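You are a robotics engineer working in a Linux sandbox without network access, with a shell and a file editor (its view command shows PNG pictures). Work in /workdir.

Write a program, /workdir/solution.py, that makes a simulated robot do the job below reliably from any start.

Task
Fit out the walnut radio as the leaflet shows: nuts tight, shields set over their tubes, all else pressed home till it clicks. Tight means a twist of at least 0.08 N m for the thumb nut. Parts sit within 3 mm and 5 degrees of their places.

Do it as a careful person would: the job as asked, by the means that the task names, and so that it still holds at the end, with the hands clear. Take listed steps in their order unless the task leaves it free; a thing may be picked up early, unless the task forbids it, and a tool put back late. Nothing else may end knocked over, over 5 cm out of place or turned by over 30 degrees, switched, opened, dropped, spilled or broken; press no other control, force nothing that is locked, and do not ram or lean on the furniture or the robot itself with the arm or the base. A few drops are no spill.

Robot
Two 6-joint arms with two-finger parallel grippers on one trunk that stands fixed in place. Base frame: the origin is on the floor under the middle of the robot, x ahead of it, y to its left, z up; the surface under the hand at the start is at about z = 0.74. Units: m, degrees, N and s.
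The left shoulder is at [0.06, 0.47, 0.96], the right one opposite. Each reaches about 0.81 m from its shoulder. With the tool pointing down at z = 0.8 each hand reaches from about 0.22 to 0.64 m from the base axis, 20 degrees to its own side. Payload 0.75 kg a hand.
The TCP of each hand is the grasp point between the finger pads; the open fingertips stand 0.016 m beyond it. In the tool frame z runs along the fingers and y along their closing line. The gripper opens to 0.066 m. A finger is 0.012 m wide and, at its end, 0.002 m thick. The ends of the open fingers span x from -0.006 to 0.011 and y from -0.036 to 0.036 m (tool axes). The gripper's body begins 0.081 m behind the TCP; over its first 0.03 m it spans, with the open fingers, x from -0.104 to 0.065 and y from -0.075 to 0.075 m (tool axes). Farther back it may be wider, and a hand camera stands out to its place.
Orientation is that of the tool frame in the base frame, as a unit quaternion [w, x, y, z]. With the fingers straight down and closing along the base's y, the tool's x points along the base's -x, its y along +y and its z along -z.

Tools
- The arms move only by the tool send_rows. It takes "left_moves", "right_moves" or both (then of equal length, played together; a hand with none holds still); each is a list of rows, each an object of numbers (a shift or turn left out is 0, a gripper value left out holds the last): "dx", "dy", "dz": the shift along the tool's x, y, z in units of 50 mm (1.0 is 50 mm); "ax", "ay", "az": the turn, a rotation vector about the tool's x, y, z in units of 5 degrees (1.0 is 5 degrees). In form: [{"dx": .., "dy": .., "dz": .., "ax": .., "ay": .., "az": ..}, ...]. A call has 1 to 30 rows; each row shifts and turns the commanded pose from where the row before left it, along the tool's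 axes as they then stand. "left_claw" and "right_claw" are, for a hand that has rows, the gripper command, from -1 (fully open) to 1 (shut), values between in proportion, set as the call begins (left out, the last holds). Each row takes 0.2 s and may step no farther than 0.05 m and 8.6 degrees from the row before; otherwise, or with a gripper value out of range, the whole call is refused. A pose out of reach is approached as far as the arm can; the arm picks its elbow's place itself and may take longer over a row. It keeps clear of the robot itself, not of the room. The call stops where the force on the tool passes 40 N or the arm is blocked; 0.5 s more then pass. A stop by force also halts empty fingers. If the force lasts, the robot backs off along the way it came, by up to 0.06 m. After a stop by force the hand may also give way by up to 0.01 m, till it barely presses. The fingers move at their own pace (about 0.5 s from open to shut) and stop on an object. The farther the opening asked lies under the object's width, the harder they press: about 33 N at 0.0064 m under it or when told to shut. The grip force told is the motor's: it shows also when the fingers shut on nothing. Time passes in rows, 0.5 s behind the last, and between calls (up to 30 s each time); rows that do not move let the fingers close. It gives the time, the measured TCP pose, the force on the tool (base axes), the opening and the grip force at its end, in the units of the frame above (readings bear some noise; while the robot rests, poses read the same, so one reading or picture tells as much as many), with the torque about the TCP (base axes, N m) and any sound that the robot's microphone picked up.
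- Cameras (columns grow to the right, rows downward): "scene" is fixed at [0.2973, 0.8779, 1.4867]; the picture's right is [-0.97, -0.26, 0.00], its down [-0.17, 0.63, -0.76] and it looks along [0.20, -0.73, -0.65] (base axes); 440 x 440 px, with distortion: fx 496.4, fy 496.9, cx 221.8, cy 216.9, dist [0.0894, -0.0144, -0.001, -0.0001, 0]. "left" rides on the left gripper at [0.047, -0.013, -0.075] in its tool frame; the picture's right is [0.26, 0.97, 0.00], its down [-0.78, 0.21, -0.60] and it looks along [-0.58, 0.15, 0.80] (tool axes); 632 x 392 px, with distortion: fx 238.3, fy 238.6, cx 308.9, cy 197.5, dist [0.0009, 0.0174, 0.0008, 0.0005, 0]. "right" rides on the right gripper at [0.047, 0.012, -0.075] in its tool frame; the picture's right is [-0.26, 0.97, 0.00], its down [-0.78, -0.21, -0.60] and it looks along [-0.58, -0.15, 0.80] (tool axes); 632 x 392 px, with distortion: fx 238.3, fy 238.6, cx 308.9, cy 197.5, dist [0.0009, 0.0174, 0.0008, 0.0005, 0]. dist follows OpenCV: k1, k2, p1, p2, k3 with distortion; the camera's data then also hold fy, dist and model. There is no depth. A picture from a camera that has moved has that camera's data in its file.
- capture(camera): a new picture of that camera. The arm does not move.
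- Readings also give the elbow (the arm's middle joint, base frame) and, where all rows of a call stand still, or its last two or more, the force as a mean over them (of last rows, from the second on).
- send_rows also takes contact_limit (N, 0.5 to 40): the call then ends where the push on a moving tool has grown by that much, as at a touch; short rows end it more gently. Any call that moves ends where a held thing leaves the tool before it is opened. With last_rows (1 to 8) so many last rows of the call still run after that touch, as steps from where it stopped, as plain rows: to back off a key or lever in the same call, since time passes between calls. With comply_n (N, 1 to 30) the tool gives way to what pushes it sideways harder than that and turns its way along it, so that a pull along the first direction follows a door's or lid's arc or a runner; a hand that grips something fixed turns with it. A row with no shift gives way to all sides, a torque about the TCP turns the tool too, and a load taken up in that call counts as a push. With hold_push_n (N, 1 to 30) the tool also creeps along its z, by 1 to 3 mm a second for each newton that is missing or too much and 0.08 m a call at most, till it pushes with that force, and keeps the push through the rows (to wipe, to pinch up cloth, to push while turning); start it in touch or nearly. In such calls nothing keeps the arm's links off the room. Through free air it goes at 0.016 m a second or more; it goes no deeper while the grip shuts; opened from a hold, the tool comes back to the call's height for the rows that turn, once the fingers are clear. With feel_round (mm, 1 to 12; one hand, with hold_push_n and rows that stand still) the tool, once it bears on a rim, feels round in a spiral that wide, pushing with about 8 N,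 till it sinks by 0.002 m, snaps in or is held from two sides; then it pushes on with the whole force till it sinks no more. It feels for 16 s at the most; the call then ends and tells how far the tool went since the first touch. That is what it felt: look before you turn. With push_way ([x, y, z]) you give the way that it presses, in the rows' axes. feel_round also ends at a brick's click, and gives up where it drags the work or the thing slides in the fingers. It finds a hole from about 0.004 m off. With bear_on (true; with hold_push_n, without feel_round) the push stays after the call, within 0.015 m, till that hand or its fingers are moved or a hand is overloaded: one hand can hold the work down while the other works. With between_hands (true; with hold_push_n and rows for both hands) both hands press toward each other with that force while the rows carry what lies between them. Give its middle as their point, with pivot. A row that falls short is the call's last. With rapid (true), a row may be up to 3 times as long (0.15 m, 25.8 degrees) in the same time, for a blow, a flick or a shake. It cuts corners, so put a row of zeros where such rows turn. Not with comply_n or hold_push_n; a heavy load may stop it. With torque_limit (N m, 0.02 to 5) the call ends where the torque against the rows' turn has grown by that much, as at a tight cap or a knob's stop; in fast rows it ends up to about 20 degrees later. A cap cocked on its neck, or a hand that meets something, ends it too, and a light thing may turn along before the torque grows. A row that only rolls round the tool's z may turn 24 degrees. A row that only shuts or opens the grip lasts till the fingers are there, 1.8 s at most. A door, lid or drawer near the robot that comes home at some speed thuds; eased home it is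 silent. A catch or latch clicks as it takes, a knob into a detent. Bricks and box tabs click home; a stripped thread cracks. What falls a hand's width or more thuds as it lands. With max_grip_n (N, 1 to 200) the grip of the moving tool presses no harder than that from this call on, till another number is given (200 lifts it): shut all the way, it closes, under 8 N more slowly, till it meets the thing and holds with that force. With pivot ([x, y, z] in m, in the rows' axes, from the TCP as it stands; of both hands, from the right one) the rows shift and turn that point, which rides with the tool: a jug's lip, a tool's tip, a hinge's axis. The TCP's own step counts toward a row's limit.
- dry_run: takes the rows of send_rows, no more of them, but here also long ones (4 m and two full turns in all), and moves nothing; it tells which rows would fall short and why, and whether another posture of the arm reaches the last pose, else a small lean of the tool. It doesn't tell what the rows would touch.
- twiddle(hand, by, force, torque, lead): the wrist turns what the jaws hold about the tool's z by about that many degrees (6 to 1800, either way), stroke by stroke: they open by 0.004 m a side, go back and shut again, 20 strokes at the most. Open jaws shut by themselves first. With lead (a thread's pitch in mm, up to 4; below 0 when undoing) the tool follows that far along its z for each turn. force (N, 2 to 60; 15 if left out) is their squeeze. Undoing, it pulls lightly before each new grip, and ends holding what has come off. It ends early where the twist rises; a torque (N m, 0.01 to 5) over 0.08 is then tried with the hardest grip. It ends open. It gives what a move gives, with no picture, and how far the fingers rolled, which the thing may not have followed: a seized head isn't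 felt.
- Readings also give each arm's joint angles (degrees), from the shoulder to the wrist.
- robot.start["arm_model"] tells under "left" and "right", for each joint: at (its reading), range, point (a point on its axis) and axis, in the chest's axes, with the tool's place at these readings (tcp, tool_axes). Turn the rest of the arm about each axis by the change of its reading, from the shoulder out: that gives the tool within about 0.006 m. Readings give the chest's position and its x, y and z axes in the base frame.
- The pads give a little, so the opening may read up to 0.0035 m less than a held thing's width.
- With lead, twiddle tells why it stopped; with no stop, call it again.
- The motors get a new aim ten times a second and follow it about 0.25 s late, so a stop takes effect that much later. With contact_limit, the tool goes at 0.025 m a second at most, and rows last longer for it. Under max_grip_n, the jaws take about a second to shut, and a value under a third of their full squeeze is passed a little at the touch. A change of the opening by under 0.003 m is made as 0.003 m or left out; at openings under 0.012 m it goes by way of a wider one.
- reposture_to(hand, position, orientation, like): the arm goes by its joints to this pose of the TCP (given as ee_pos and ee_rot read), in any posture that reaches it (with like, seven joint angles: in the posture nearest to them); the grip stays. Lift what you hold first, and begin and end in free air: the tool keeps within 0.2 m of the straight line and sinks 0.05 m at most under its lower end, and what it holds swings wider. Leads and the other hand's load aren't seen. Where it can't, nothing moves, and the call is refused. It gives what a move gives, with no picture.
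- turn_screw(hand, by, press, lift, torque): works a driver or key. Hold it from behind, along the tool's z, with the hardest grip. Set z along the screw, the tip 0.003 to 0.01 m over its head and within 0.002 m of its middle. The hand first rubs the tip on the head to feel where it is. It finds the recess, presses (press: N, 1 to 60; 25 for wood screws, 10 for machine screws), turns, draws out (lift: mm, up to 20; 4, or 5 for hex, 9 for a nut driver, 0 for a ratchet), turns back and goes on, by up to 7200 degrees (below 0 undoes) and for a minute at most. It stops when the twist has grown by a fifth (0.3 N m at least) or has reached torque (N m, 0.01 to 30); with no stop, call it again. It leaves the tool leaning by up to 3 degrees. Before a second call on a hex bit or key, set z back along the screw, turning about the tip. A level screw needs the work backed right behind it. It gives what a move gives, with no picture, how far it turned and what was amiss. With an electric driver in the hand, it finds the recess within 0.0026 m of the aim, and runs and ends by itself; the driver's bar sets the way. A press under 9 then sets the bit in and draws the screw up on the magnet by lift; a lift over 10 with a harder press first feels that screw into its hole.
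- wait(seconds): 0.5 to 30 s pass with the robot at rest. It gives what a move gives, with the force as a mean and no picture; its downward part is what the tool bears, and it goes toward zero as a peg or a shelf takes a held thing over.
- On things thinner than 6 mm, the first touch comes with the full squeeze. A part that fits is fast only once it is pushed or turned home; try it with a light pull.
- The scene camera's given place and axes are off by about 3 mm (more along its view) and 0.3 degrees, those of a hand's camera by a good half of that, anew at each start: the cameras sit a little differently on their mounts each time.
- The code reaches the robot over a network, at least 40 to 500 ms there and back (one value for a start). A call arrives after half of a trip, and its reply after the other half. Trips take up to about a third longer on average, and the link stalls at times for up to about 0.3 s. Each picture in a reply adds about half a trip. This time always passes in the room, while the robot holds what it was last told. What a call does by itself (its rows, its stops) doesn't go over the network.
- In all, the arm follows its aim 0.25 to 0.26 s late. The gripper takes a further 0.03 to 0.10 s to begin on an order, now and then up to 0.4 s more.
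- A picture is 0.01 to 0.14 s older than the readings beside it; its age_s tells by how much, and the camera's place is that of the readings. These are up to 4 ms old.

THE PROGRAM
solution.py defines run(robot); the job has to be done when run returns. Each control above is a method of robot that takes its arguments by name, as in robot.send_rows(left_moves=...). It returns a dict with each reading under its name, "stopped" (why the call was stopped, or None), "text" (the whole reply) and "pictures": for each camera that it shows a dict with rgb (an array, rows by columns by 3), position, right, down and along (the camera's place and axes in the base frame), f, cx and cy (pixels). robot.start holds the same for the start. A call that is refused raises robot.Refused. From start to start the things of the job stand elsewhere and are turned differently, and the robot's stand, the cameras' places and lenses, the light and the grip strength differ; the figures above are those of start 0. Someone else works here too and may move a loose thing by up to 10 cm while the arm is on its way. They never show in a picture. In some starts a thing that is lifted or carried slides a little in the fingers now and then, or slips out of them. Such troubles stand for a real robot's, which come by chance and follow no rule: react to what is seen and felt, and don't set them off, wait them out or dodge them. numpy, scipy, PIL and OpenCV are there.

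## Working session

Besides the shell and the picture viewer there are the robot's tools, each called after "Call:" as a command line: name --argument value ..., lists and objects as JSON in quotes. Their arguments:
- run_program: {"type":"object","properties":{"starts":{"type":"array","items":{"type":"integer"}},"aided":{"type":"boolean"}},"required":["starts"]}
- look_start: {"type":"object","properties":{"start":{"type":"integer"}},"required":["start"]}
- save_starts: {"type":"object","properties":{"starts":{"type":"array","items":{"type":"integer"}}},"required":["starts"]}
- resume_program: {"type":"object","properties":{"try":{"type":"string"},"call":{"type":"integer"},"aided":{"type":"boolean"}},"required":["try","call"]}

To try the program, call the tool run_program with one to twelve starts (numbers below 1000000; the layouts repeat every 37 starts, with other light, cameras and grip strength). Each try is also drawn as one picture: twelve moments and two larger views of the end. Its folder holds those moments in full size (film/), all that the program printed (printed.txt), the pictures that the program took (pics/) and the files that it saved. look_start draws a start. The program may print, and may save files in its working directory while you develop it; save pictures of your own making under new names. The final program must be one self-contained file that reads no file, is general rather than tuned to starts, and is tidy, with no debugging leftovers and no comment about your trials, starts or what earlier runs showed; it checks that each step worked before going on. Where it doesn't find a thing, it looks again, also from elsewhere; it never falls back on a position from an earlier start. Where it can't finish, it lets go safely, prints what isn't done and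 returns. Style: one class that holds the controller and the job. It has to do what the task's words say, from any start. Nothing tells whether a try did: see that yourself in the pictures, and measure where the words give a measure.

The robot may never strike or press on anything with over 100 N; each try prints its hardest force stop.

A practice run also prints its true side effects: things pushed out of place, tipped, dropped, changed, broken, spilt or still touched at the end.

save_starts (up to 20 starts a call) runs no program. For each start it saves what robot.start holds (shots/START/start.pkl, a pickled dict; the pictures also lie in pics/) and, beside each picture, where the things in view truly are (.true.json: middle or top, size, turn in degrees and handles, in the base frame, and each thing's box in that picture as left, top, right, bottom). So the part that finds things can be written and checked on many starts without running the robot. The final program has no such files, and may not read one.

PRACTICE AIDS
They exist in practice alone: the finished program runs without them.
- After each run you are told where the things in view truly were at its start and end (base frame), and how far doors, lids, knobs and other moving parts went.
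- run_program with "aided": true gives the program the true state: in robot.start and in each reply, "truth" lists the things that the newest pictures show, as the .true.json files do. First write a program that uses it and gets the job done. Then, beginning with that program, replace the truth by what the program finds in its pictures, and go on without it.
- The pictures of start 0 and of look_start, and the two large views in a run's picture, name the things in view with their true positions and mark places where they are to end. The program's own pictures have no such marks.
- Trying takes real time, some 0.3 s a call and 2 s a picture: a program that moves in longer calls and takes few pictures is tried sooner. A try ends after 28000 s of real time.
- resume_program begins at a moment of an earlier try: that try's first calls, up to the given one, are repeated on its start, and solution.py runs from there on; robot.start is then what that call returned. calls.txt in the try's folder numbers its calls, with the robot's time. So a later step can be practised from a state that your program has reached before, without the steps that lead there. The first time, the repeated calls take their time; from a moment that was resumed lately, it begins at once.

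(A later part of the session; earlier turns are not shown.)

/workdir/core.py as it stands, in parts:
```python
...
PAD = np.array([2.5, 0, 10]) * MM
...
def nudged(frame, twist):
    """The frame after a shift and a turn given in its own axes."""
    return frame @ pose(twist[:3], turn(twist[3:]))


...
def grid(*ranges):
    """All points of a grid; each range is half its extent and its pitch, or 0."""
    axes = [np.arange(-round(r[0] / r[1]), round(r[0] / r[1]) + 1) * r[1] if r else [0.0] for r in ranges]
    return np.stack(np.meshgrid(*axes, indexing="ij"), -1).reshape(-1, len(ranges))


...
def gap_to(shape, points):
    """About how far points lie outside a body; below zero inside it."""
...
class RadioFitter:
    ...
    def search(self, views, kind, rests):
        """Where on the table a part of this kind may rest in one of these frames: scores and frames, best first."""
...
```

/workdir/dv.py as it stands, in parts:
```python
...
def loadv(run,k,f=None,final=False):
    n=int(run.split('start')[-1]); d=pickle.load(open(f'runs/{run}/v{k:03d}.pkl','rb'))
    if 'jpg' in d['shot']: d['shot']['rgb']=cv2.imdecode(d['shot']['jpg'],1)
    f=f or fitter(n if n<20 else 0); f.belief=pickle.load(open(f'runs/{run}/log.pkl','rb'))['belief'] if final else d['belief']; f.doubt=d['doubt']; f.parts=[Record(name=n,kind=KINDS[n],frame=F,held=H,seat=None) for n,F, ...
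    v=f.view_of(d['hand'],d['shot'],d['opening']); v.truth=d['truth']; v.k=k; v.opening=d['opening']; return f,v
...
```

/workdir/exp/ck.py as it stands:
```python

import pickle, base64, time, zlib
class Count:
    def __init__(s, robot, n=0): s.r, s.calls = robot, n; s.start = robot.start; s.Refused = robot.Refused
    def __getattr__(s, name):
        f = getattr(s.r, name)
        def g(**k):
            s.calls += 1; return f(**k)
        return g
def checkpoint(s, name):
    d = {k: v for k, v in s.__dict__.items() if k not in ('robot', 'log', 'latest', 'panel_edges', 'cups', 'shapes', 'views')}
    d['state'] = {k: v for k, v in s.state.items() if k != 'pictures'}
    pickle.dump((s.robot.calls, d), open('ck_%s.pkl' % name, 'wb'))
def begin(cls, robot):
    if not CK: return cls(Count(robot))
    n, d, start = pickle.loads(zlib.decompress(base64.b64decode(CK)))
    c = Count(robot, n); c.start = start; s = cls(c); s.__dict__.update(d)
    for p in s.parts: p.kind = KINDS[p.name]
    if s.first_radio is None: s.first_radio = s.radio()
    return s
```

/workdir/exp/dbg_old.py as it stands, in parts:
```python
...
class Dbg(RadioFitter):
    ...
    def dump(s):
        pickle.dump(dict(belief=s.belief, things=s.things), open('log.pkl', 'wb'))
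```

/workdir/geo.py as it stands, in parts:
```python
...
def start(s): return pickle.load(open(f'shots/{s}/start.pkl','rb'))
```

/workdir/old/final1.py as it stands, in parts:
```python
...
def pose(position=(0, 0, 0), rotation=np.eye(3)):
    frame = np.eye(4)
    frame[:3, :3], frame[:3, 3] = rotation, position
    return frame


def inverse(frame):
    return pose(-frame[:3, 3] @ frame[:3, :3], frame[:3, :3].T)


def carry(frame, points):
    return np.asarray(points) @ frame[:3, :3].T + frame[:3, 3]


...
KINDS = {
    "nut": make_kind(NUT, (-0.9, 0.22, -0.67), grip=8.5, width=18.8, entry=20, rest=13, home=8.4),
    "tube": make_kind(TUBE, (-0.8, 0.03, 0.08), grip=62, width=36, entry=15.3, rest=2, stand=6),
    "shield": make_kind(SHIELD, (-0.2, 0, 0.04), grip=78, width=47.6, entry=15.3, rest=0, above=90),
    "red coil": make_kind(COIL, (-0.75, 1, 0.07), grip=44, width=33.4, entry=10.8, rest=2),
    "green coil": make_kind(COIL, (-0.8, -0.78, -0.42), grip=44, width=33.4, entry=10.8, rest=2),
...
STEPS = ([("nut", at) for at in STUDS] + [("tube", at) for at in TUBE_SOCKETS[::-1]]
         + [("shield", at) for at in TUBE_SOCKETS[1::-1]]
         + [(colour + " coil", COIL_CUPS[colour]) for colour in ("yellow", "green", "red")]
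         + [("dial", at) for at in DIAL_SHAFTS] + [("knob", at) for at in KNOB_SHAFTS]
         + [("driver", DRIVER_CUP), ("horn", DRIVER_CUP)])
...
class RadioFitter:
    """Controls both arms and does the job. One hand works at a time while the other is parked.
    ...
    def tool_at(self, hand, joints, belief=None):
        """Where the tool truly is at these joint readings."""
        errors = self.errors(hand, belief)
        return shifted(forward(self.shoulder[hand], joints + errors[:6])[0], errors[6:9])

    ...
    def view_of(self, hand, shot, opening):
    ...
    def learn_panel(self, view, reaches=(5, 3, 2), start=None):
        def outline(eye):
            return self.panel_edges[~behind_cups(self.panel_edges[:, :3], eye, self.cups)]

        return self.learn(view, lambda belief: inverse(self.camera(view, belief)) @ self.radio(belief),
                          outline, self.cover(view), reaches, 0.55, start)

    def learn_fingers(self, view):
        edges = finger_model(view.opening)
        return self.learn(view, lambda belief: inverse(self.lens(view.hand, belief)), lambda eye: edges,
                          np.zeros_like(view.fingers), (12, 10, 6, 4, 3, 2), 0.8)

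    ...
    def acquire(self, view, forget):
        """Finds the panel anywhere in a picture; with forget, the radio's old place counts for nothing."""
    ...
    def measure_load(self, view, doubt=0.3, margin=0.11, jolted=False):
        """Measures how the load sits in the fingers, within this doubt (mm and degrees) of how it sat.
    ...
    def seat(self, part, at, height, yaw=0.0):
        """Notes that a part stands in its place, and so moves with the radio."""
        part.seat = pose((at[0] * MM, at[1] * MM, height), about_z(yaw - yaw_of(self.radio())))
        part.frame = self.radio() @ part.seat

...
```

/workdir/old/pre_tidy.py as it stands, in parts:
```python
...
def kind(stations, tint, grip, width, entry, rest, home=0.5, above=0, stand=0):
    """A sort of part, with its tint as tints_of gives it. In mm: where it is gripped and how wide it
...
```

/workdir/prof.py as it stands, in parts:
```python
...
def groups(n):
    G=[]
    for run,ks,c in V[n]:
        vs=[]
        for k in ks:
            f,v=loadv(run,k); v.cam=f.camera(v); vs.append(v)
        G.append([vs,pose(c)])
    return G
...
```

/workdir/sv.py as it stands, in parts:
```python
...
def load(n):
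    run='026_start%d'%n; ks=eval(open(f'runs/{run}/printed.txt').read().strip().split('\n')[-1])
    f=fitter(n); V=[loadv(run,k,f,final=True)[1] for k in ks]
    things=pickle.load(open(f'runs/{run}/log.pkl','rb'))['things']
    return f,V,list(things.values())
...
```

View /workdir/v/a.png

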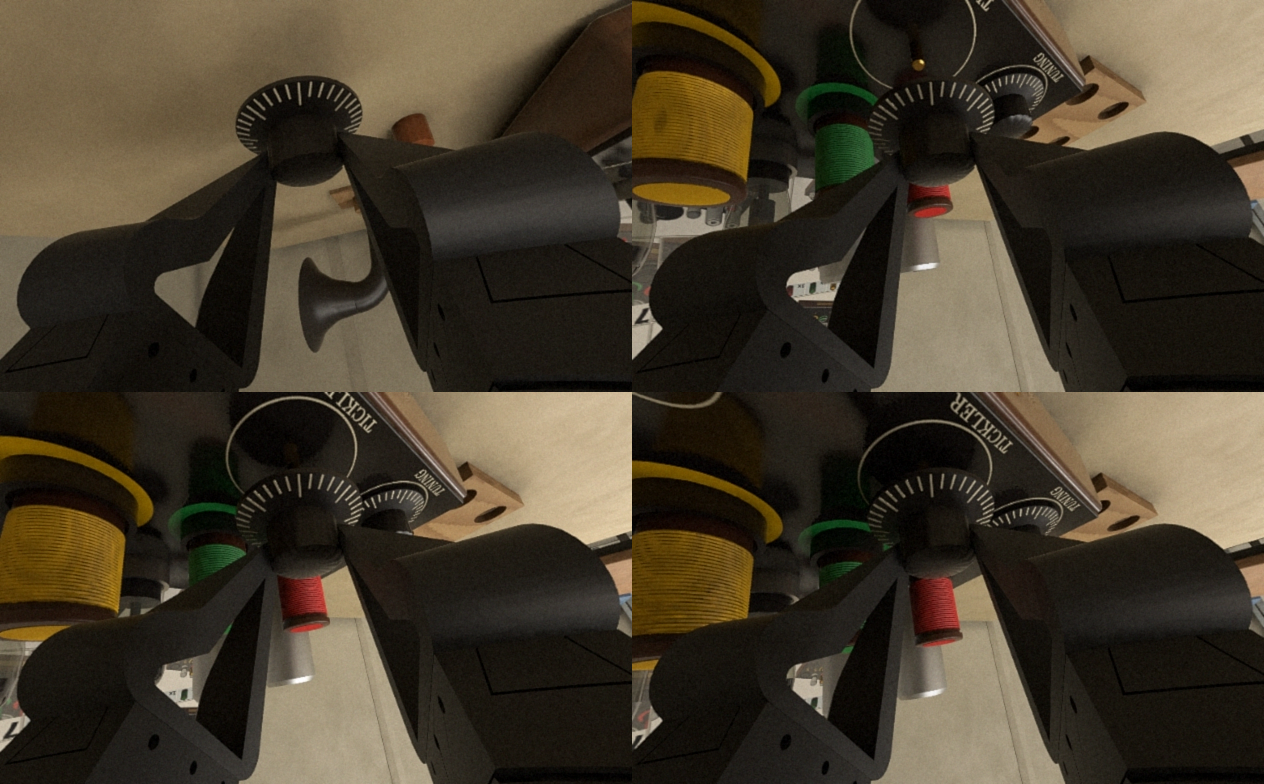

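```bash
cd /workdir && ls shots | tr '\n' ' '; ls runs/045_start21/pics | grep json | head -40 | tr '\n' ' '; cat runs/045_start21/pics/630_right.json; cat mk.sh; ls runs/045_start21
```

```text
0 1 10 11 12 13 14 15 16 17 18 19 2 3 4 5 6 7 8 9 000_left.json 000_right.json 000_scene.json 007_left.json 010_left.json 012_left.json 015_left.json 017_left.json 020_left.json 024_right.json 026_right.json 029_right.json 032_right.json 033_scene.json 036_right.json 038_right.json 041_right.json 043_right.json 046_right.json 048_right.json 052_left.json 055_left.json 057_left.json 060_left.json 062_left.json 065_left.json 070_right.json 073_right.json 079_right.json 081_right.json 083_right.json 086_right.json 091_right.json 097_right.json 1000_right.json 1002_right.json 1005_right.json 1007_right.json 1010_left.json 1012_left.json {"position": [0.4286, 0.0148, 0.8781], "right": [-0.6296, 0.7579, 0.1712], "down": [0.3424, 0.0728, 0.9367], "along": [0.6974, 0.6484, -0.3053], "f": 238.3, "cx": 308.9, "cy": 197.5, "fy": 238.6, "dist": [0.0009, 0.0174, 0.0008, 0.0005, 0], "model": "radial", "age_s": 0.035}#!/bin/bash
# mk.sh exp [run ckname]
cd /workdir; cat src/[a-y]_*.py > core.py
if [ -n "$1" ]; then cat core.py exp/ck.py exp/${DBG:-dbg}.py exp/$1.py > solution.py
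python3 - "$2" "$3" <<'P'
import sys,pickle,zlib,base64,glob
ck=''
if sys.argv[1]:
    run='runs/'+sys.argv[1]
    n,d=pickle.load(open(f'{run}/ck_{sys.argv[2]}.pkl','rb')); st=pickle.load(open('shots/0/start.pkl','rb')); st.pop('pictures')
    ck=base64.b64encode(zlib.compress(pickle.dumps((n,d,st)))).decode(); print(run,'call',n)
open('solution.py','a').write('\nCK = %r\n'%ck)
P
fi
calls.txt
film
film.png
pics
printed.txt
solution.py
```

```bash
cd /workdir && cat > t41.py <<'E'
import json, numpy as np, sys, cv2, pickle
import importlib.util
spec=importlib.util.spec_from_file_location('s',sys.argv[1] if len(sys.argv)>1 else 'old/final1.py'); S=importlib.util.module_from_spec(spec); spec.loader.exec_module(S)
from types import SimpleNamespace as R
MM,DEG=S.MM,S.DEG
run='runs/045_start21/pics/'
st=pickle.load(open('shots/0/start.pkl','rb'))
F=S.RadioFitter(R(start=st))
def view(k,hand,opening):
    j=json.load(open(run+'%03d_%s.json'%(k,hand))); j['rgb']=cv2.imread(run+'%03d_%s.png'%(k,hand))[...,::-1]
    return F.view_of(hand,j,opening)
import glob,os
# the shoulder place is that of start 0; good enough
F.hand='left'
print(F.acquire(view(7,'left',.066),True).share)
for k in (10,12,15,17): print(k,F.learn_panel(view(k,'left',.066),(10,8,5,3,2)).share)
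print(F.learn_fingers(view(20,'left',.066)).share)
F.hand='right'
print(F.acquire(view(24,'right',.066),False).share)
for k in (26,29): print(k,F.learn_panel(view(k,'right',.066),(10,8,5,3,2)).share)
print(F.learn_fingers(view(32,'right',.066)).share)
print(F.belief[15:21]/DEG,F.belief[30:])
for name,at in S.STEPS[:12]:
    p=R(name=name,kind=S.KINDS[name],frame=None,seat=None); F.parts.append(p); F.seat(p,at,p.kind.home)
v=view(626,'right',.0286)
print('acq',F.acquire(v,True).share,F.belief[30:])
d=R(name='dial',kind=S.KINDS['dial'],frame=None,seat=None)
v=view(623,'right',.0286); T=F.tool_at('right',v.joints)
d.frame=S.pose(S.carry(T,S.PAD)-0.018*S.UP); d.held=S.inverse(T)@d.frame
F.parts.append(d); F.load=d
orig=F.sight
def sight(view,part,guesses,shifts,spread):
    f=orig(view,part,guesses,shifts,spread); T=F.tool_at(view.hand,view.joints)
    print('   n',len(guesses),len(shifts),'worth %.2f score %.2f share %.2f exp %d'%(f.worth,f.score,f.share,f.expected),(S.inverse(T)@f.frame)[:3,3].round(4)*1000)
    return f
F.sight=sight
F.measure_load(v,doubt=1.5); F.measure_load(v,doubt=1.5)
for k in (626,628,630):
    v=view(k,'right',.0286); print(k)
    F.measure_load(v); print('  held',d.held[:3,3].round(4)*1000); print('  panel',F.learn_panel(v).share)
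E
python3 t41.py
```

```text
0.89749430523918
10 0.8645690834473324
12 0.9065628476084538
15 0.8569794050343249
17 0.8697183098591549
1.0
0.9250398724082934
26 0.8855780691299165
29 0.8394768133174791
1.0
[ 0.29577684  0.02345999  0.05564216 -1.33832785  0.73085522  0.73963995] [ 0.54964437  0.0310796  -0.04352361]
acq 0.18181818181818182 [ 0.54964437  0.0310796  -0.04352361]
   n 1 1 worth 1.21 score 0.66 share 0.88 exp 82 [12.5 -0.1 24.1]
   n 7 169 worth 1.21 score 0.66 share 0.88 exp 82 [12.6 -0.1 24. ]
   n 1 1 worth 1.21 score 0.65 share 0.88 exp 82 [12.5 -0.1 24.1]
   n 7 169 worth 1.21 score 0.67 share 0.89 exp 82 [12.6 -0.1 24. ]
626
   n 1 1 worth 0.75 score 0.41 share 0.68 exp 82 [12.5 -0.1 24. ]
   n 7 169 worth 0.78 score 0.44 share 0.67 exp 82 [12.8 -0.1 23.5]
  held [12.5 -0.1 24. ]
  panel 0.9202453987730062
628
   n 1 1 worth 0.68 score 0.36 share 0.71 exp 82 [12.6 -0.1 24. ]
   n 7 169 worth 0.69 score 0.36 share 0.74 exp 82 [12.7 -0.1 23.7]
   n 7 2025 worth 0.80 score 0.44 share 0.65 exp 57 [-7.7 -1.  10. ]
  held [-7.7 -1.  10. ]
  panel 0.6192307692307693
630
   n 1 1 worth 0.26 score 0.16 share 0.25 exp 57 [-7.4 -1.2 10.2]
   n 7 169 worth 0.84 score 0.48 share 0.69 exp 55 [-9.5 -1.7  4.2]
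  held [-9.5 -1.7  4.2]
  panel 0.6008403361344538
```

```bash
cd /workdir && cat exp/dbg.py | head -120; cat exp/f1.py; grep -h "load" runs/044_start75/log.txt | head -20; cat dv.py
```

```text
np.set_printoptions(precision=1, suppress=True, linewidth=200)
class Dbg(RadioFitter):
    def __init__(s, robot):
        s.n = 0; s.latest = []; s.at = (0, 0); s.brief = []; s.logf = None
        super().__init__(robot)
    def p(s, *a):
        with open('log.txt', 'a') as f: print('%4d' % s.robot.calls, *a, file=f)
    def b(s, *a): s.brief.append(' '.join(map(str, a))); s.p('##', *a)
    def look(s):
        r = s.robot.capture(camera=s.hand); shot = r['pictures'][s.hand]; t = r.get('truth') or []
        if isinstance(t, dict): t = t.get('things', sum([v if isinstance(v, list) else v.get('things', []) for v in t.values()], []))
        s.latest = t
        view = s.view_of(s.hand, shot, s.opening()); s.n += 1; view.n = s.n
        ps = [(p.name, p.frame, getattr(p, 'held', None) if p is s.load else None) for p in s.parts]
        shot = dict(shot); shot['jpg'] = cv2.imencode('.jpg', shot.pop('rgb'), [cv2.IMWRITE_JPEG_QUALITY, 97, cv2.IMWRITE_JPEG_SAMPLING_FACTOR, cv2.IMWRITE_JPEG_SAMPLING_FACTOR_444])[1]
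        pickle.dump(dict(hand=s.hand, shot=shot, opening=s.opening(), belief=s.belief, doubt=s.doubt, truth=s.latest, ps=ps), open('v%03d.pkl' % s.n, 'wb'))
        return view
    def ft(s): h = s.hand; return 'F%s T%.2f w%.1f g%.0f' % (np.round(s.state[h + '_ft_force']).astype(int), s.state[h + '_wrist_torque'][2], s.opening() * 1e3, s.state[h + '_finger_force'])
    def note(s, r):
        super().note(r)
        extra = [l for l in r['text'].split('\n') if not l.startswith(('t:', 'left_', 'right_', 'chest', 'stops so far')) and 'joints allow' not in l]
        if extra:
            s.p('>>', ' | '.join(extra)[:130])
            if (r.get('stopped') and 'torque' not in r['stopped']) or r.get('heard', 'snap') != 'snap': s.b('>>', s.robot.calls, str(r.get('stopped') or r.get('heard'))[:60])
    def sight(s, view, part, guesses, shifts, *a):
        r = super().sight(view, part, guesses, shifts, *a); frame = guesses[len(guesses) // 2]
        t = 'w%.2f sc%.2f sh%.2f d%s lean%s%s' % (r.worth, r.score, r.share, (r.frame - frame)[:3, 3] * 1e3, np.degrees(r.frame[:2, 2]), ' yaw %.1f' % np.degrees(yaw_of(r.frame) - yaw_of(s.radio())) if part.kind.bent else '')
        if part is s.load and len(shifts) == 1: s.firm = t
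        elif hasattr(part, 'name'): s.p(' v%d' % view.n, part.name, 'HELD %s |' % s.firm if part is s.load else '', t)
        return r
    def learn_panel(s, view, *a):
        T = inverse(s.radio()) @ s.tool_at(view.hand, view.joints); r = super().learn_panel(view, *a)
        s.p(' panel v%d' % view.n, r.good, '%.2f n%d' % (r.share, r.count), 'tool shift', (inverse(s.radio()) @ s.tool_at(view.hand, view.joints) - T)[:3, 3] * 1e3); return r
    def settle(s, tool, point, *a, **k):
        n = s.robot.calls; s.misses = []; s.goal = tool, point
        try: super().settle(tool, point, *a, **k)
        finally: s.p(' settled in', s.robot.calls - n, *s.misses); s.goal = None
    goal = None
    def drive(s, way, **k):
        super().drive(way, **k)
        if s.goal: s.misses.append((carry(s.tool(), s.goal[1]) - carry(*s.goal)) * 1e3); s.p('   dq', ((s.joints[s.hand] - way[-1]) / DEG * 100).round().astype(int), ((s.sag[s.hand] - SAG) / DEG * 100).round().astype(int))
    def anchor(s):
        T = s.tool(); super().anchor(); s.p(' anchor', (s.tool() - T)[:3, 3] * 1e3, ((s.sag[s.hand] - SAG) / DEG * 100).round().astype(int))
    def off(s):
        P = inverse(s.radio()) @ s.tool() @ s.load.held
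        return np.r_[P[:3, 3] * 1e3 - (*s.at, 0), np.degrees(P[:2, 2])]
    def follow(s, way, push=0., *a, **k):
        r = super().follow(way, push, *a, **k)
        push = np.ravel(push)[-1]
        if push and s.load: s.p(' pushed', push, s.off(), s.ft())
        elif push: s.p(' pads', (carry(inverse(s.radio()) @ s.tool(), PAD) * 1e3 - (*s.at, 0)), s.ft())
        return r
    def lower(s, axes, at, offset):
        r = super().lower(axes, at, offset); s.p('LOWER', s.load.name, offset, r)
        if not r: s.b('miss', s.load.name)
        return r
    def sink(s, tool):
        r = super().sink(tool)
        if not r: s.b('stuck', s.load.name, '%.1f' % (s.load_height() * 1e3))
        return r
    def measure_load(s, view, *a, **k):
        H = s.load.held; r = super().measure_load(view, *a, **k); D = twist_between(pose(PAD), s.load.held @ inverse(H) @ pose(PAD))
        if np.linalg.norm(D[:3]) > 2.5 * MM or abs(D[4]) > 3 * DEG: s.b('slid', 'v%d' % view.n, s.load.name, '%.0f,%.0f,%.0f' % (D[0] * 1e3, D[2] * 1e3, D[4] / DEG))
        return r
    def take(s, part, hold):
        s.p('TAKE', part.name, hold.hand, part.frame[:3, 3] * 1e3, 'cost %.1f tilt %.0f swing %.0f rise %.0f' % (hold.cost, hold.tilt / DEG, hold.swing / DEG, hold.rise * 1e3)); super().take(part, hold)
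    def draw_radio(s, at):
        super().draw_radio(at); m = twist_between(s.first_radio, s.radio()); s.b('drawn', m[:2] * 1e3, '%.1f' % (m[5] / DEG))
    def set_down(s, spots):
        s.b('set down', s.load.name); super().set_down(spots)
    def plan_screwing(s, *a):
        r = super().plan_screwing(*a); s.p('SCREW', r[0], r[1] / DEG, r[2] / DEG); return r
    def plan_stroke(s, horn, angle):
        r = super().plan_stroke(horn, angle); s.p('STROKE', angle / DEG, np.array(r) / DEG); return r
    def search_fallen(s, views, kind):
        r = super().search_fallen(views, kind)
        s.p(' fallen', ' '.join('%d(%.3f,%.3f,%.0f)' % (e, *carry(F, kind.shape.middle)[:2], pointing(F) / DEG) for e, F in sorted(r, key=lambda m: -m[0])[:6])); return r
    def plan_righting(s, part):
        r = super().plan_righting(part); s.b('RIGHT', part.name, '%.1f' % r.cost); return r
    def search(s, views, kind, rests):
        r = super().search(views, kind, rests); got = []
        for sc, F in sorted(r, key=lambda c: -c[0]):
            if len(got) < 6 and sc > .12 and all(np.linalg.norm(F[:2, 3] - g[1:]) > .03 for g in got): got.append(np.r_[sc, F[:2, 3]])
        s.p(' search', [k for k in KINDS if KINDS[k] is kind][0], ' '.join('%.2f(%.3f,%.3f)' % tuple(g) for g in got)); return r
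    def survey(s, *a, **k):
        n = s.n; t = time.process_time(); super().survey(*a, **k); s.b('survey', 'v%d-%d' % (n + 1, s.n), len(s.parts), '%.0fs' % (time.process_time() - t))
    def find_leaflet(s):
        super().find_leaflet(); s.p('LEAFLET', None if s.leaflet is None else (s.leaflet[:2, 3] * 1e3, yaw_of(s.leaflet) / DEG))
    def inspect(s, part, *a):
        r = super().inspect(part, *a); s.p('INSPECT', part.name, '%.1f' % (r * 1e3)); return r
    def report(s, t): s.b('TROUBLE', s.robot.calls, str(t)[:60])
    def result(s, name, at):
        s.look(); R = [x for x in s.latest if 'walnut' in x['name']]
        if not R: return
        F = inverse(pose((*R[0]['centre'][:2], PANEL), about_z((R[0]['yaw'] + 90) * DEG)))
        for x in s.latest:
            q = carry(F, (*x['centre'][:2], x['foot_top_z'][0])) * 1e3 - (*at, 0)
            if x['name'].endswith(name) and (np.hypot(*q[:2]) < 15 or name == 'horn'): s.p('TRUE', name, q, x['yaw'] - R[0]['yaw'])
    def job(s, upto=99, cks=True):
        try:
            if not s.parts: s.prepare(); checkpoint(s, '00')
            for name, at in STEPS[s.done:upto]:
                s.at = at; s.p('STEP', s.done, name, at, 't=%.0f' % s.state['t']); s.fit(name, at); s.done += 1; s.result(name, at); checkpoint(s, '%02d' % s.done)
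            s.park()
        except RuntimeError as e: s.b('GAVE UP', str(e)[:50]); s.finish()
        finally:
            print('done', s.done, ';'.join(s.brief)[-1200:]); pickle.dump(dict(belief=s.belief), open('log.pkl', 'wb'))
def run(robot):
    begin(Dbg, robot).job()
from core import *
import pickle,glob,json,time
np.set_printoptions(precision=4,suppress=True,linewidth=200)
def fitter(n):
    return RadioFitter(Record(start=pickle.load(open(f'shots/{n}/start.pkl','rb'))))
def show(view,sets,s=2,gamma=.7,crop=None):
    im=cv2.resize(((np.clip(view.image,0,255)/255.)**gamma*255).astype('uint8'),None,fx=s,fy=s,interpolation=cv2.INTER_CUBIC)
    for uv,col in sets:
        for u in uv:
            if np.abs(u).max()<2000: cv2.circle(im,tuple(np.round(((u+.5)*s-.5)*16).astype(int)),12,col,-1,cv2.LINE_AA,4)
    if crop is not None:
        c,r=crop; im=cv2.getRectSubPix(im,(int(2*r*s),int(2*r*s)),(float(c[0]*s),float(c[1]*s)))
    return np.ascontiguousarray(im[::-1,::-1,::-1])
def sheet(ims,cols,name='v/a.png'):
    h=max(i.shape[0] for i in ims); w=max(i.shape[1] for i in ims); M=np.zeros((h*((len(ims)+cols-1)//cols),w*cols,3),'uint8')
    for k,i in enumerate(ims): M[k//cols*h:k//cols*h+i.shape[0],k%cols*w:k%cols*w+i.shape[1]]=i
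    cv2.imwrite(name,M)
def loadv(run,k,f=None,final=False):
    n=int(run.split('start')[-1]); d=pickle.load(open(f'runs/{run}/v{k:03d}.pkl','rb'))
    if 'jpg' in d['shot']: d['shot']['rgb']=cv2.imdecode(d['shot']['jpg'],1)
    f=f or fitter(n if n<20 else 0); f.belief=pickle.load(open(f'runs/{run}/log.pkl','rb'))['belief'] if final else d['belief']; f.doubt=d['doubt']; f.parts=[Record(name=n,kind=KINDS[n],frame=F,held=H,seat=None) for n,F,H in d.get('ps',[])]; f.load=next((p for p in f.parts if p.held is not None),None); f.hand=d['hand']
    v=f.view_of(d['hand'],d['shot'],d['opening']); v.truth=d['truth']; v.k=k; v.opening=d['opening']; return f,v
def ortho(f,v,z,x=(.25,.85),y=(-.55,.65),res=.001):
    X,Y=np.meshgrid(np.arange(x[1],x[0],-res),np.arange(y[1],y[0],-res),indexing='ij')
    P=carry(inverse(f.camera(v)),np.stack([X,Y,0*X+z],-1)); im=sample(v.image,pixels(v,P)); im[~in_sight(v,P,v.fingers)]*=.3
    im=np.ascontiguousarray(np.clip(im,0,255).astype('uint8')[...,::-1])
    for a in np.arange(np.ceil(x[0]*10)/10,x[1],.1): r=int((x[1]-a)/res); cv2.line(im,(0,r),(9999,r),(255,200,0),1); cv2.putText(im,'%.1f'%a,(2,r-2),0,.4,(255,255,0))
    for a in np.arange(np.ceil(y[0]*10)/10,y[1],.1): r=int((y[1]-a)/res); cv2.line(im,(r,0),(r,9999),(255,200,0),1); cv2.putText(im,'%.1f'%a,(r+2,12),0,.4,(255,255,0))
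    return im
def plot(series,name='v/a.png',W=640,H=400,cols=3):
    ims=[]
    for title,sets in series:
        im=np.full((H,W,3),255,'uint8'); A=np.vstack([np.c_[s[0],s[1]] for s in sets]); lo,hi=A.min(0),A.max(0)+1e-9
        tr=lambda P:np.round(np.c_[45+(P[:,0]-lo[0])/(hi[0]-lo[0])*(W-55),H-25-(P[:,1]-lo[1])/(hi[1]-lo[1])*(H-45)]).astype(int)
        for k in range(6):
            v=lo+(hi-lo)*k/5; p=tr(v[None])[0]; cv2.line(im,(p[0],20),(p[0],H-25),(220,)*3); cv2.line(im,(45,p[1]),(W-10,p[1]),(220,)*3)
            cv2.putText(im,'%.3g'%v[0],(p[0]-15,H-8),0,.4,(0,0,0)); cv2.putText(im,'%.3g'%v[1],(2,p[1]+4),0,.4,(0,0,0))
        for s,c in zip(sets,[(200,0,0),(0,0,200),(0,150,0),(0,150,200),(150,0,150),(0,0,0)]*3):
            P=tr(np.c_[s[0],s[1]])
            if len(s)>2: cv2.polylines(im,[P.astype('int32')],False,c,1,cv2.LINE_AA)
            for p in P: cv2.circle(im,tuple(map(int,p)),2,c,-1)
        cv2.putText(im,title,(50,14),0,.5,(0,0,0)); ims.append(im)
    sheet(ims,cols,name)
```

```bash
cd /workdir && nproc && cat src/[a-y]_*.py > core.py && python3 - <<'E'
import glob,re,collections
rows=[]
for f in sorted(glob.glob('runs/0[34]*/log.txt')):
    for l in open(f):
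        m=re.search(r'v(\d+) (.*?) HELD w([\d.-]+) sc([\d.-]+) sh([\d.]+) .*\| w([\d.-]+) sc([\d.-]+) sh([\d.]+) d\[(.*?)\]',l)
        if m: rows.append((f.split('/')[1],int(m[1]),m[2],*map(float,m.groups()[2:8]),m[9]))
print(len(rows), collections.Counter(r[0][:3] for r in rows))
low=[r for r in rows if r[3]<.75]
print(len(low), collections.Counter(r[2] for r in low))
import pickle; pickle.dump(rows,open('held_rows.pkl','wb'))
for r in low:
    if r[0][:3]>='041': print(*r)
E
ls runs | cut -c1-3 | uniq -c | tail -22 | tr '\n' ' '; ls runs/03[0-9]_*/v010.pkl | wc -l
```

```text
2
5828 Counter({'039': 1127, '044': 1093, '037': 1079, '040': 1000, '036': 713, '034': 364, '035': 339, '041': 43, '042': 36, '043': 34})
548 Counter({'dial': 195, 'horn': 134, 'tube': 108, 'knob': 66, 'driver': 17, 'shield': 15, 'red coil': 5, 'green coil': 3, 'yellow coil': 3, 'nut': 2})
043_start11 60 yellow coil 0.57 0.38 0.38 0.76 0.52 0.42 0.8 5.  0.6
043_start8 61 red coil 0.64 0.35 0.52 1.0 0.58 0.75 0.3 1.4 0.4
043_start8 70 tube 0.66 0.38 0.5 0.97 0.6 0.66 6.1 4.  3.3
043_start8 71 tube 0.58 0.36 0.39 1.15 0.66 0.92  2.3 30.1  7.7
044_start75 64 tube 0.73 0.45 0.57 0.84 0.5 0.69  2.5 -2.5  0.2
044_start75 82 tube 0.54 0.38 0.38 0.85 0.54 0.6  3.7 -3.5  5.2
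044_start75 107 tube 0.65 0.44 0.42 0.95 0.57 0.67  2.7 -2.  -1.1
044_start75 170 dial 0.69 0.44 0.58 0.74 0.39 0.7 0.  0.1 0. 
044_start75 172 dial 0.57 0.37 0.41 0.69 0.38 0.61 -0.5 -0.7  0.3
044_start75 178 knob 0.71 0.46 0.59 0.93 0.48 0.86 -1.1 -0.9  1.5
044_start75 179 knob 0.69 0.38 0.67 0.75 0.43 0.7  0.3  0.5 -0.2
044_start75 180 knob 0.67 0.38 0.58 0.71 0.41 0.59  0.1  0.3 -0.1
044_start75 187 knob 0.68 0.4 0.72 0.74 0.4 0.72 -0.6 -0.3  0.8
044_start75 188 knob 0.7 0.41 0.67 0.73 0.41 0.72 -0.3 -0.2  0.5
044_start75 209 horn 0.73 0.45 0.55 0.81 0.48 0.64 2.  0.2 0.2
044_start78 64 tube 0.67 0.41 0.52 0.84 0.51 0.68  5.  -4.8  0.3
044_start78 73 tube 0.7 0.41 0.54 0.88 0.54 0.67  2.3 -1.1 -1. 
044_start78 82 tube 0.72 0.45 0.53 0.94 0.56 0.73  2.4 -1.5  0.1
044_start78 91 tube 0.69 0.45 0.5 0.85 0.51 0.72  2.5 -1.4  0. 
044_start78 162 knob 0.71 0.46 0.55 0.85 0.47 0.79 -0.8 -0.5  1.4
044_start78 163 knob 0.72 0.41 0.63 0.75 0.43 0.72 -0.4 -0.5  0.2
044_start78 164 knob 0.71 0.42 0.58 0.76 0.42 0.69 -0.3 -0.4  0.1
044_start78 171 knob 0.55 0.35 0.52 0.73 0.4 0.7 -0.7 -0.5  1.6
044_start79 64 tube 0.74 0.46 0.54 0.77 0.47 0.59  0.6 -0.8  0.1
044_start79 73 tube 0.68 0.45 0.5 0.7 0.45 0.53  0.8 -0.9 -0.1
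044_start79 117 yellow coil 0.59 0.45 0.27 1.08 0.71 0.75 -0.1 -0.1  3.7
044_start79 144 dial 0.73 0.43 0.68 0.75 0.42 0.71 -0.2  0.1 -0. 
044_start79 145 dial 0.63 0.41 0.56 0.64 0.41 0.49  0.2 -0.2  0.4
044_start79 146 dial 0.52 0.28 0.51 0.54 0.33 0.49 -0.6  0.2  0.3
044_start79 147 dial 0.51 0.29 0.48 0.62 0.32 0.62 -0.3  0.3  0.2
044_start79 153 dial 0.73 0.44 0.66 0.79 0.47 0.66 -0.4 -0.4  0.3
044_start79 155 dial 0.74 0.44 0.63 0.74 0.43 0.66  0.   0.1 -0.1
044_start79 156 dial 0.59 0.38 0.43 0.65 0.32 0.6 0.4 0.7 0.1
044_start79 163 knob 0.74 0.4 0.81 0.74 0.4 0.72 -0.1 -0.2 -0. 
044_start79 165 knob 0.74 0.41 0.65 0.76 0.41 0.71 -0.   0.1 -0.1
044_start79 172 knob 0.67 0.4 0.65 0.71 0.4 0.72 -0.5 -0.2  1.2
044_start79 174 knob 0.73 0.42 0.72 0.73 0.41 0.7 -0.3 -0.2  0.8
044_start79 202 driver 0.71 0.51 0.39 0.95 0.6 0.65  1.5  1.1 -0.1
044_start79 207 horn 0.74 0.47 0.51 0.74 0.5 0.53  0.4 -0.8  0.7
044_start79 208 horn 0.74 0.47 0.58 0.79 0.51 0.56  1.5 -0.  -0.5
044_start79 209 horn 0.73 0.47 0.59 0.73 0.46 0.62  0.8  0.  -0. 
044_start79 210 horn 0.73 0.47 0.55 0.72 0.45 0.55 -0.8 -0.   0.2
044_start79 211 horn 0.6 0.38 0.46 0.68 0.43 0.5  2.1 -0.   0.2
044_start82 73 tube 0.74 0.49 0.5 0.91 0.57 0.68  1.7 -2.  -0. 
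044_start82 82 tube 0.56 0.37 0.42 1.02 0.66 0.66 -6.1  4.7  4.9
044_start82 158 dial 0.54 0.38 0.34 0.71 0.38 0.57 -0.5 -0.3  0.2
044_start82 194 horn 0.69 0.43 0.54 0.78 0.47 0.61 -0.1  0.4  0.3
044_start83 106 shield 0.5 0.26 0.44 0.62 0.35 0.48  0.1  0.2 -6.7
044_start83 107 shield 0.48 0.27 0.42 0.59 0.34 0.5 -0.2  0.1 -6.9
044_start83 108 shield 0.46 0.25 0.42 0.59 0.38 0.47   1.9  -1.8 -11.4
044_start83 109 shield 0.46 0.25 0.39 0.63 0.36 0.49 -0.6  0.9 -7.2
044_start83 110 shield 0.44 0.26 0.36 0.62 0.36 0.45 -0.7  0.9 -6.3
044_start83 111 shield 0.47 0.26 0.38 0.64 0.37 0.47 -0.9  1.  -6.9
044_start83 112 shield 0.46 0.26 0.36 0.66 0.38 0.48 -0.8  0.9 -7.5
044_start83 113 shield 0.4 0.26 0.26 0.63 0.36 0.45 -1.6  2.3 -6.9
044_start83 114 shield 0.4 0.26 0.27 0.65 0.37 0.48 -1.6  2.3 -7.4
044_start83 115 shield 0.38 0.24 0.32 0.52 0.33 0.36   3.3  -2.3 -10.5
044_start83 151 green coil 0.37 0.25 0.27 1.16 0.71 0.89 0.1 0.  4.6
044_start83 160 red coil 0.65 0.47 0.35 1.2 0.74 0.88 -0.2 -0.   3.5
044_start83 186 dial 0.61 0.37 0.56 0.62 0.33 0.57  0.  -0.3  0.5
044_start85 80 tube 0.47 0.26 0.43 1.05 0.61 0.81  1.4 -0.5  4.3
044_start85 83 tube 0.66 0.42 0.48 0.94 0.55 0.75  1.9 -1.3 -0.1
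044_start85 156 dial 0.74 0.43 0.66 0.77 0.42 0.7 0.2 0.1 0.1
044_start85 158 dial 0.71 0.45 0.59 0.73 0.47 0.62 -0.1 -0.3  0.3
044_start85 165 knob 0.65 0.38 0.62 0.77 0.39 0.79 -0.5 -0.4  0.8
044_start85 194 horn 0.61 0.39 0.45 0.85 0.51 0.63 2.7 0.1 0.3
044_start86 90 tube 0.73 0.49 0.49 0.85 0.54 0.64  2.2 -2.7 -0. 
044_start86 99 tube 0.65 0.43 0.42 0.72 0.48 0.54  1.6 -1.1 -1. 
044_start86 109 tube 0.73 0.49 0.51 0.86 0.54 0.62  1.1 -1.1  1. 
044_start86 174 dial 0.7 0.47 0.46 0.79 0.47 0.66  1.8  2.5 -0.3
044_start86 180 dial 0.69 0.42 0.53 0.72 0.44 0.57 -0.4 -0.4  0.2
044_start86 181 dial 0.54 0.35 0.47 0.61 0.35 0.55 0.5 0.1 0.1
044_start86 182 dial 0.73 0.44 0.55 0.79 0.44 0.62  0.1  0.2 -0. 
044_start86 183 dial 0.71 0.47 0.51 0.71 0.41 0.58  0.8  0.7 -0. 
044_start86 191 knob 0.69 0.35 0.76 0.75 0.37 0.74 -0.1 -0.3  0.4
044_start86 199 knob 0.73 0.45 0.65 0.83 0.45 0.79 -0.7 -0.7  1.3
044_start86 210 driver 0.71 0.5 0.43 0.81 0.54 0.51 -0.3  0.5  0.9
044_start87 80 tube 0.59 0.39 0.4 1.01 0.62 0.76  1.  -0.4  3.5
044_start87 143 dial 0.74 0.41 0.66 0.75 0.42 0.65 -0.1  0.1 -0.2
044_start87 146 dial 0.73 0.45 0.57 0.85 0.51 0.62 -0.6  0.7  0.4
044_start87 153 dial 0.66 0.4 0.59 0.69 0.4 0.62  0.2 -0.   0.3
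044_start87 163 knob 0.71 0.39 0.73 0.72 0.38 0.73 -0.5 -1.   0.7
044_start87 171 knob 0.74 0.45 0.69 0.86 0.46 0.86 -0.6 -0.4  1.2
044_start87 191 horn 0.74 0.41 0.64 0.86 0.48 0.67 0.3 0.3 0.2
044_start88 61 tube 0.74 0.47 0.56 0.83 0.5 0.62  0.8  1.  -1.7
044_start88 74 tube 0.72 0.43 0.57 0.83 0.49 0.6 3.  0.5 0.3
044_start88 148 dial 0.74 0.43 0.65 0.77 0.44 0.68 -0.3 -0.2  0.2
044_start88 154 dial 0.74 0.41 0.71 0.73 0.41 0.73 -0.1 -0.2  0.2
044_start88 155 dial 0.73 0.42 0.65 0.73 0.36 0.73  0.2  0.2 -0.2
044_start88 156 dial 0.69 0.42 0.56 0.74 0.36 0.71  0.4  0.3 -0.2
044_start88 157 dial 0.69 0.43 0.57 0.73 0.45 0.57 0.  0.2 0.6
044_start88 194 horn 0.69 0.42 0.53 0.79 0.48 0.59 -0.2 -0.1 -1. 
044_start89 170 dial 0.7 0.41 0.61 0.73 0.42 0.64 -0.2 -0.5  0.5
044_start90 64 tube 0.74 0.44 0.56 0.8 0.49 0.62  1.4 -1.3  0.1
044_start90 145 dial 0.74 0.43 0.62 0.74 0.43 0.63 -0.1 -0.   0.1
044_start90 147 dial 0.58 0.35 0.45 0.73 0.44 0.62 -0.9  1.1  0.3
044_start90 153 dial 0.69 0.4 0.57 0.69 0.41 0.6 -0.1  0.  -0.1
044_start90 154 dial 0.68 0.39 0.61 0.71 0.42 0.64 -0.5 -0.1  0.2
044_start90 155 dial 0.73 0.43 0.6 0.73 0.43 0.6  0.  -0.   0.1
044_start90 184 driver 0.71 0.49 0.42 0.81 0.51 0.53 -0.1  0.2  0.5
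044_start90 193 horn 0.6 0.43 0.38 0.79 0.53 0.54 3.1 0.6 0.1
044_start90 194 horn 0.7 0.48 0.46 0.82 0.52 0.62 2.1 0.6 0. 
044_start90 195 horn 0.57 0.42 0.29 0.73 0.5 0.51 -1.8 -0.4  0.2
044_start90 196 horn 0.49 0.39 0.21 0.78 0.53 0.52 -5.8 -1.2  1. 
044_start90 198 horn 0.69 0.52 0.35 0.87 0.56 0.57 -3.  -0.6  0.3
044_start90 204 horn 0.7 0.46 0.52 0.81 0.5 0.57  0.8  0.4 -0.1
044_start91 78 tube 0.71 0.43 0.58 0.82 0.48 0.65  2.2 -2.2  0.1
044_start91 161 dial 0.66 0.47 0.4 0.86 0.53 0.67  1.7  2.6 -0.9
044_start91 168 dial 0.73 0.43 0.66 0.76 0.46 0.72 -0.2 -0.3  0.3
044_start91 170 dial 0.65 0.44 0.48 0.64 0.39 0.51 -0.8 -1.2  1.2
044_start91 177 knob 0.74 0.41 0.72 0.74 0.42 0.7  0.1 -0.  -0. 
044_start91 203 horn 0.26 0.12 0.26 1.03 0.6 0.78 -0.1  0.7  3.3
044_start91 206 horn 0.72 0.46 0.53 0.82 0.51 0.62 0.6 2.7 0.2
      8 026       3 027       1 028       1 029       1 030       4 031       1 032       4 033       4 034       4 035       8 036      12 037       5 038      12 039      12 040       4 041       4 042       6 043      12 044      12 045       1 046       1 047 53
```

```bash
cd /workdir && cat > t42.py <<'E'
from dv import *
import os,sys
from multiprocessing import Pool
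rows=[r for r in pickle.load(open('held_rows.pkl','rb')) if r[3]<.78 and os.path.exists('runs/%s/v%03d.pkl'%r[:2])]
rows=sorted({r[:2] for r in rows})
def one(r):
    f,v=loadv(*r); part=f.load
    if part is None: return None
    tool,pads=f.tool_at(v.hand,v.joints),pose(PAD); swing=45 if part.kind.bent else 9
    frame,spread=tool@part.held,np.array([MM,MM,MM,DEG,DEG,DEG if part.kind.bent else 1e-4])
    guesses=[tool@nudged(pads,(0,0,0,0,a,0))@inverse(pads)@part.held for a in grid((swing*DEG,3*DEG))[:,0]]
    fits=[f.sight(v,part,[frame],grid(0,0,0),.3*spread)]
    for reach in (6*MM,22*MM): fits.append(f.sight(v,part,guesses,grid((reach,MM),0,(reach,MM))@tool[:3,:3].T,2*spread))
    return r,part.name,[(x.worth,x.share,x.expected,carry(inverse(x.frame)@tool,PAD)*1e3,gap_to(part.kind.shape,carry(inverse(x.frame)@tool,PAD)[None])[0]*1e3) for x in fits]
if __name__=='__main__':
    print(len(rows))
    with Pool(2) as p: out=[o for o in p.map(one,rows,8) if o]
    pickle.dump(out,open('t42.pkl','wb'))
E
time OMP_NUM_THREADS=1 python3 t42.py; python3 - <<'E'
import pickle,numpy as np
np.set_printoptions(precision=0,suppress=True)
out=pickle.load(open('/workdir/t42.pkl','rb'))
n=0
for r,name,(a,b,c) in out:
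    if max(a[0],b[0])<=.75:
        n+=1
        if np.linalg.norm(c[3]-b[3])>4 and c[0]>max(b[0],.62): print(r,name,'firm %.2f/%.2f n%d'%a[:3],a[3],'near %.2f/%.2f'%b[:2],b[3],'wide %.2f/%.2f n%d'%c[:3],c[3],'gap %.0f'%c[4],'ACC' if c[0]>max(a[0]+.11,.7) else '')
print(n)
E
```

```text
712
('034_start3', 62) tube firm 0.52/0.47 n152 [ 1.  0. 62.] near 0.67/0.44 [-2.  0. 70.] wide 0.74/0.55 n164 [-5.  1. 78.] gap -11 ACC
('036_start10', 172) dial firm 0.61/0.44 n79 [-0. -1. 16.] near 0.63/0.57 [-1. -2. 16.] wide 0.66/0.55 n58 [ -2.  -4. -12.] gap 12 
('037_start40', 155) dial firm 0.73/0.62 n86 [ 0.  1. 18.] near 0.74/0.63 [ 0.  1. 18.] wide 0.83/0.70 n56 [-3. -9. -3.] gap 3 
('037_start47', 158) dial firm 0.67/0.64 n83 [-0.  1. 17.] near 0.68/0.64 [-0.  1. 18.] wide 0.71/0.63 n54 [-2. -5. -9.] gap 9 
('037_start51', 66) tube firm 0.65/0.48 n149 [-0.  0. 62.] near 0.74/0.52 [-4.  2. 66.] wide 0.77/0.53 n154 [-0.  1. 82.] gap -12 ACC
('037_start52', 172) dial firm 0.72/0.68 n82 [-0.  0. 18.] near 0.73/0.65 [-0.  0. 18.] wide 0.74/0.60 n60 [-1. -6. -8.] gap 8 
('037_start52', 173) dial firm 0.68/0.55 n82 [-0.  0. 17.] near 0.70/0.63 [-0.  0. 17.] wide 0.75/0.59 n54 [-2. -4. -9.] gap 9 
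('040_start55', 168) dial firm 0.60/0.52 n83 [-0.  1. 17.] near 0.66/0.59 [-1.  0. 17.] wide 0.66/0.55 n53 [-2. -8. -5.] gap 5 
('040_start80', 168) dial firm 0.71/0.68 n81 [-0. -0. 17.] near 0.72/0.64 [-0. -0. 17.] wide 0.75/0.61 n56 [-2. -5. -6.] gap 6 
('040_start80', 169) dial firm 0.63/0.64 n81 [-0. -0. 17.] near 0.64/0.62 [-0. -0. 17.] wide 0.72/0.57 n54 [ -2.  -5. -11.] gap 11 
('043_start11', 60) yellow coil firm 0.53/0.42 n69 [ 1. -0. 44.] near 0.74/0.42 [ 0.  0. 49.] wide 0.78/0.43 n72 [-1. -0. 53.] gap -16 ACC
('044_start83', 106) shield firm 0.50/0.45 n193 [ 1. -0. 79.] near 0.62/0.48 [ 1. -0. 85.] wide 1.17/0.91 n202 [ 1. -0. 93.] gap -23 ACC
('044_start83', 107) shield firm 0.48/0.42 n192 [ 1. -0. 79.] near 0.59/0.50 [ 1. -0. 86.] wide 1.19/0.93 n202 [ 0. -0. 93.] gap -23 ACC
('044_start83', 109) shield firm 0.46/0.39 n190 [ 1. -0. 78.] near 0.63/0.49 [ 1. -0. 86.] wide 1.20/0.89 n200 [ 0. -0. 93.] gap -23 ACC
('044_start83', 110) shield firm 0.44/0.36 n188 [ 1. -0. 78.] near 0.62/0.45 [ 2. -0. 85.] wide 1.18/0.84 n198 [ 1. -0. 93.] gap -23 ACC
('044_start83', 111) shield firm 0.47/0.38 n187 [ 1. -0. 78.] near 0.64/0.50 [ 1. -0. 85.] wide 1.17/0.84 n197 [ 1. -0. 93.] gap -23 ACC
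('044_start83', 112) shield firm 0.46/0.35 n185 [ 2. -0. 78.] near 0.66/0.45 [ 1. -0. 86.] wide 1.18/0.86 n196 [ 1. -0. 93.] gap -23 ACC
('044_start83', 113) shield firm 0.41/0.28 n184 [ 2. -0. 78.] near 0.63/0.46 [ 1. -0. 85.] wide 1.18/0.83 n192 [ 1. -0. 93.] gap -23 ACC
('044_start83', 114) shield firm 0.41/0.29 n185 [ 2. -0. 78.] near 0.65/0.48 [ 1. -0. 86.] wide 1.19/0.85 n192 [ 1. -0. 93.] gap -23 ACC
('044_start83', 115) shield firm 0.39/0.35 n186 [ 2. -0. 78.] near 0.52/0.37 [ 2. -1. 89.] wide 1.13/0.87 n194 [ 1. -0. 93.] gap -23 ACC
258
real	6m10.483s
user	11m16.651s
sys	0m44.272s
```

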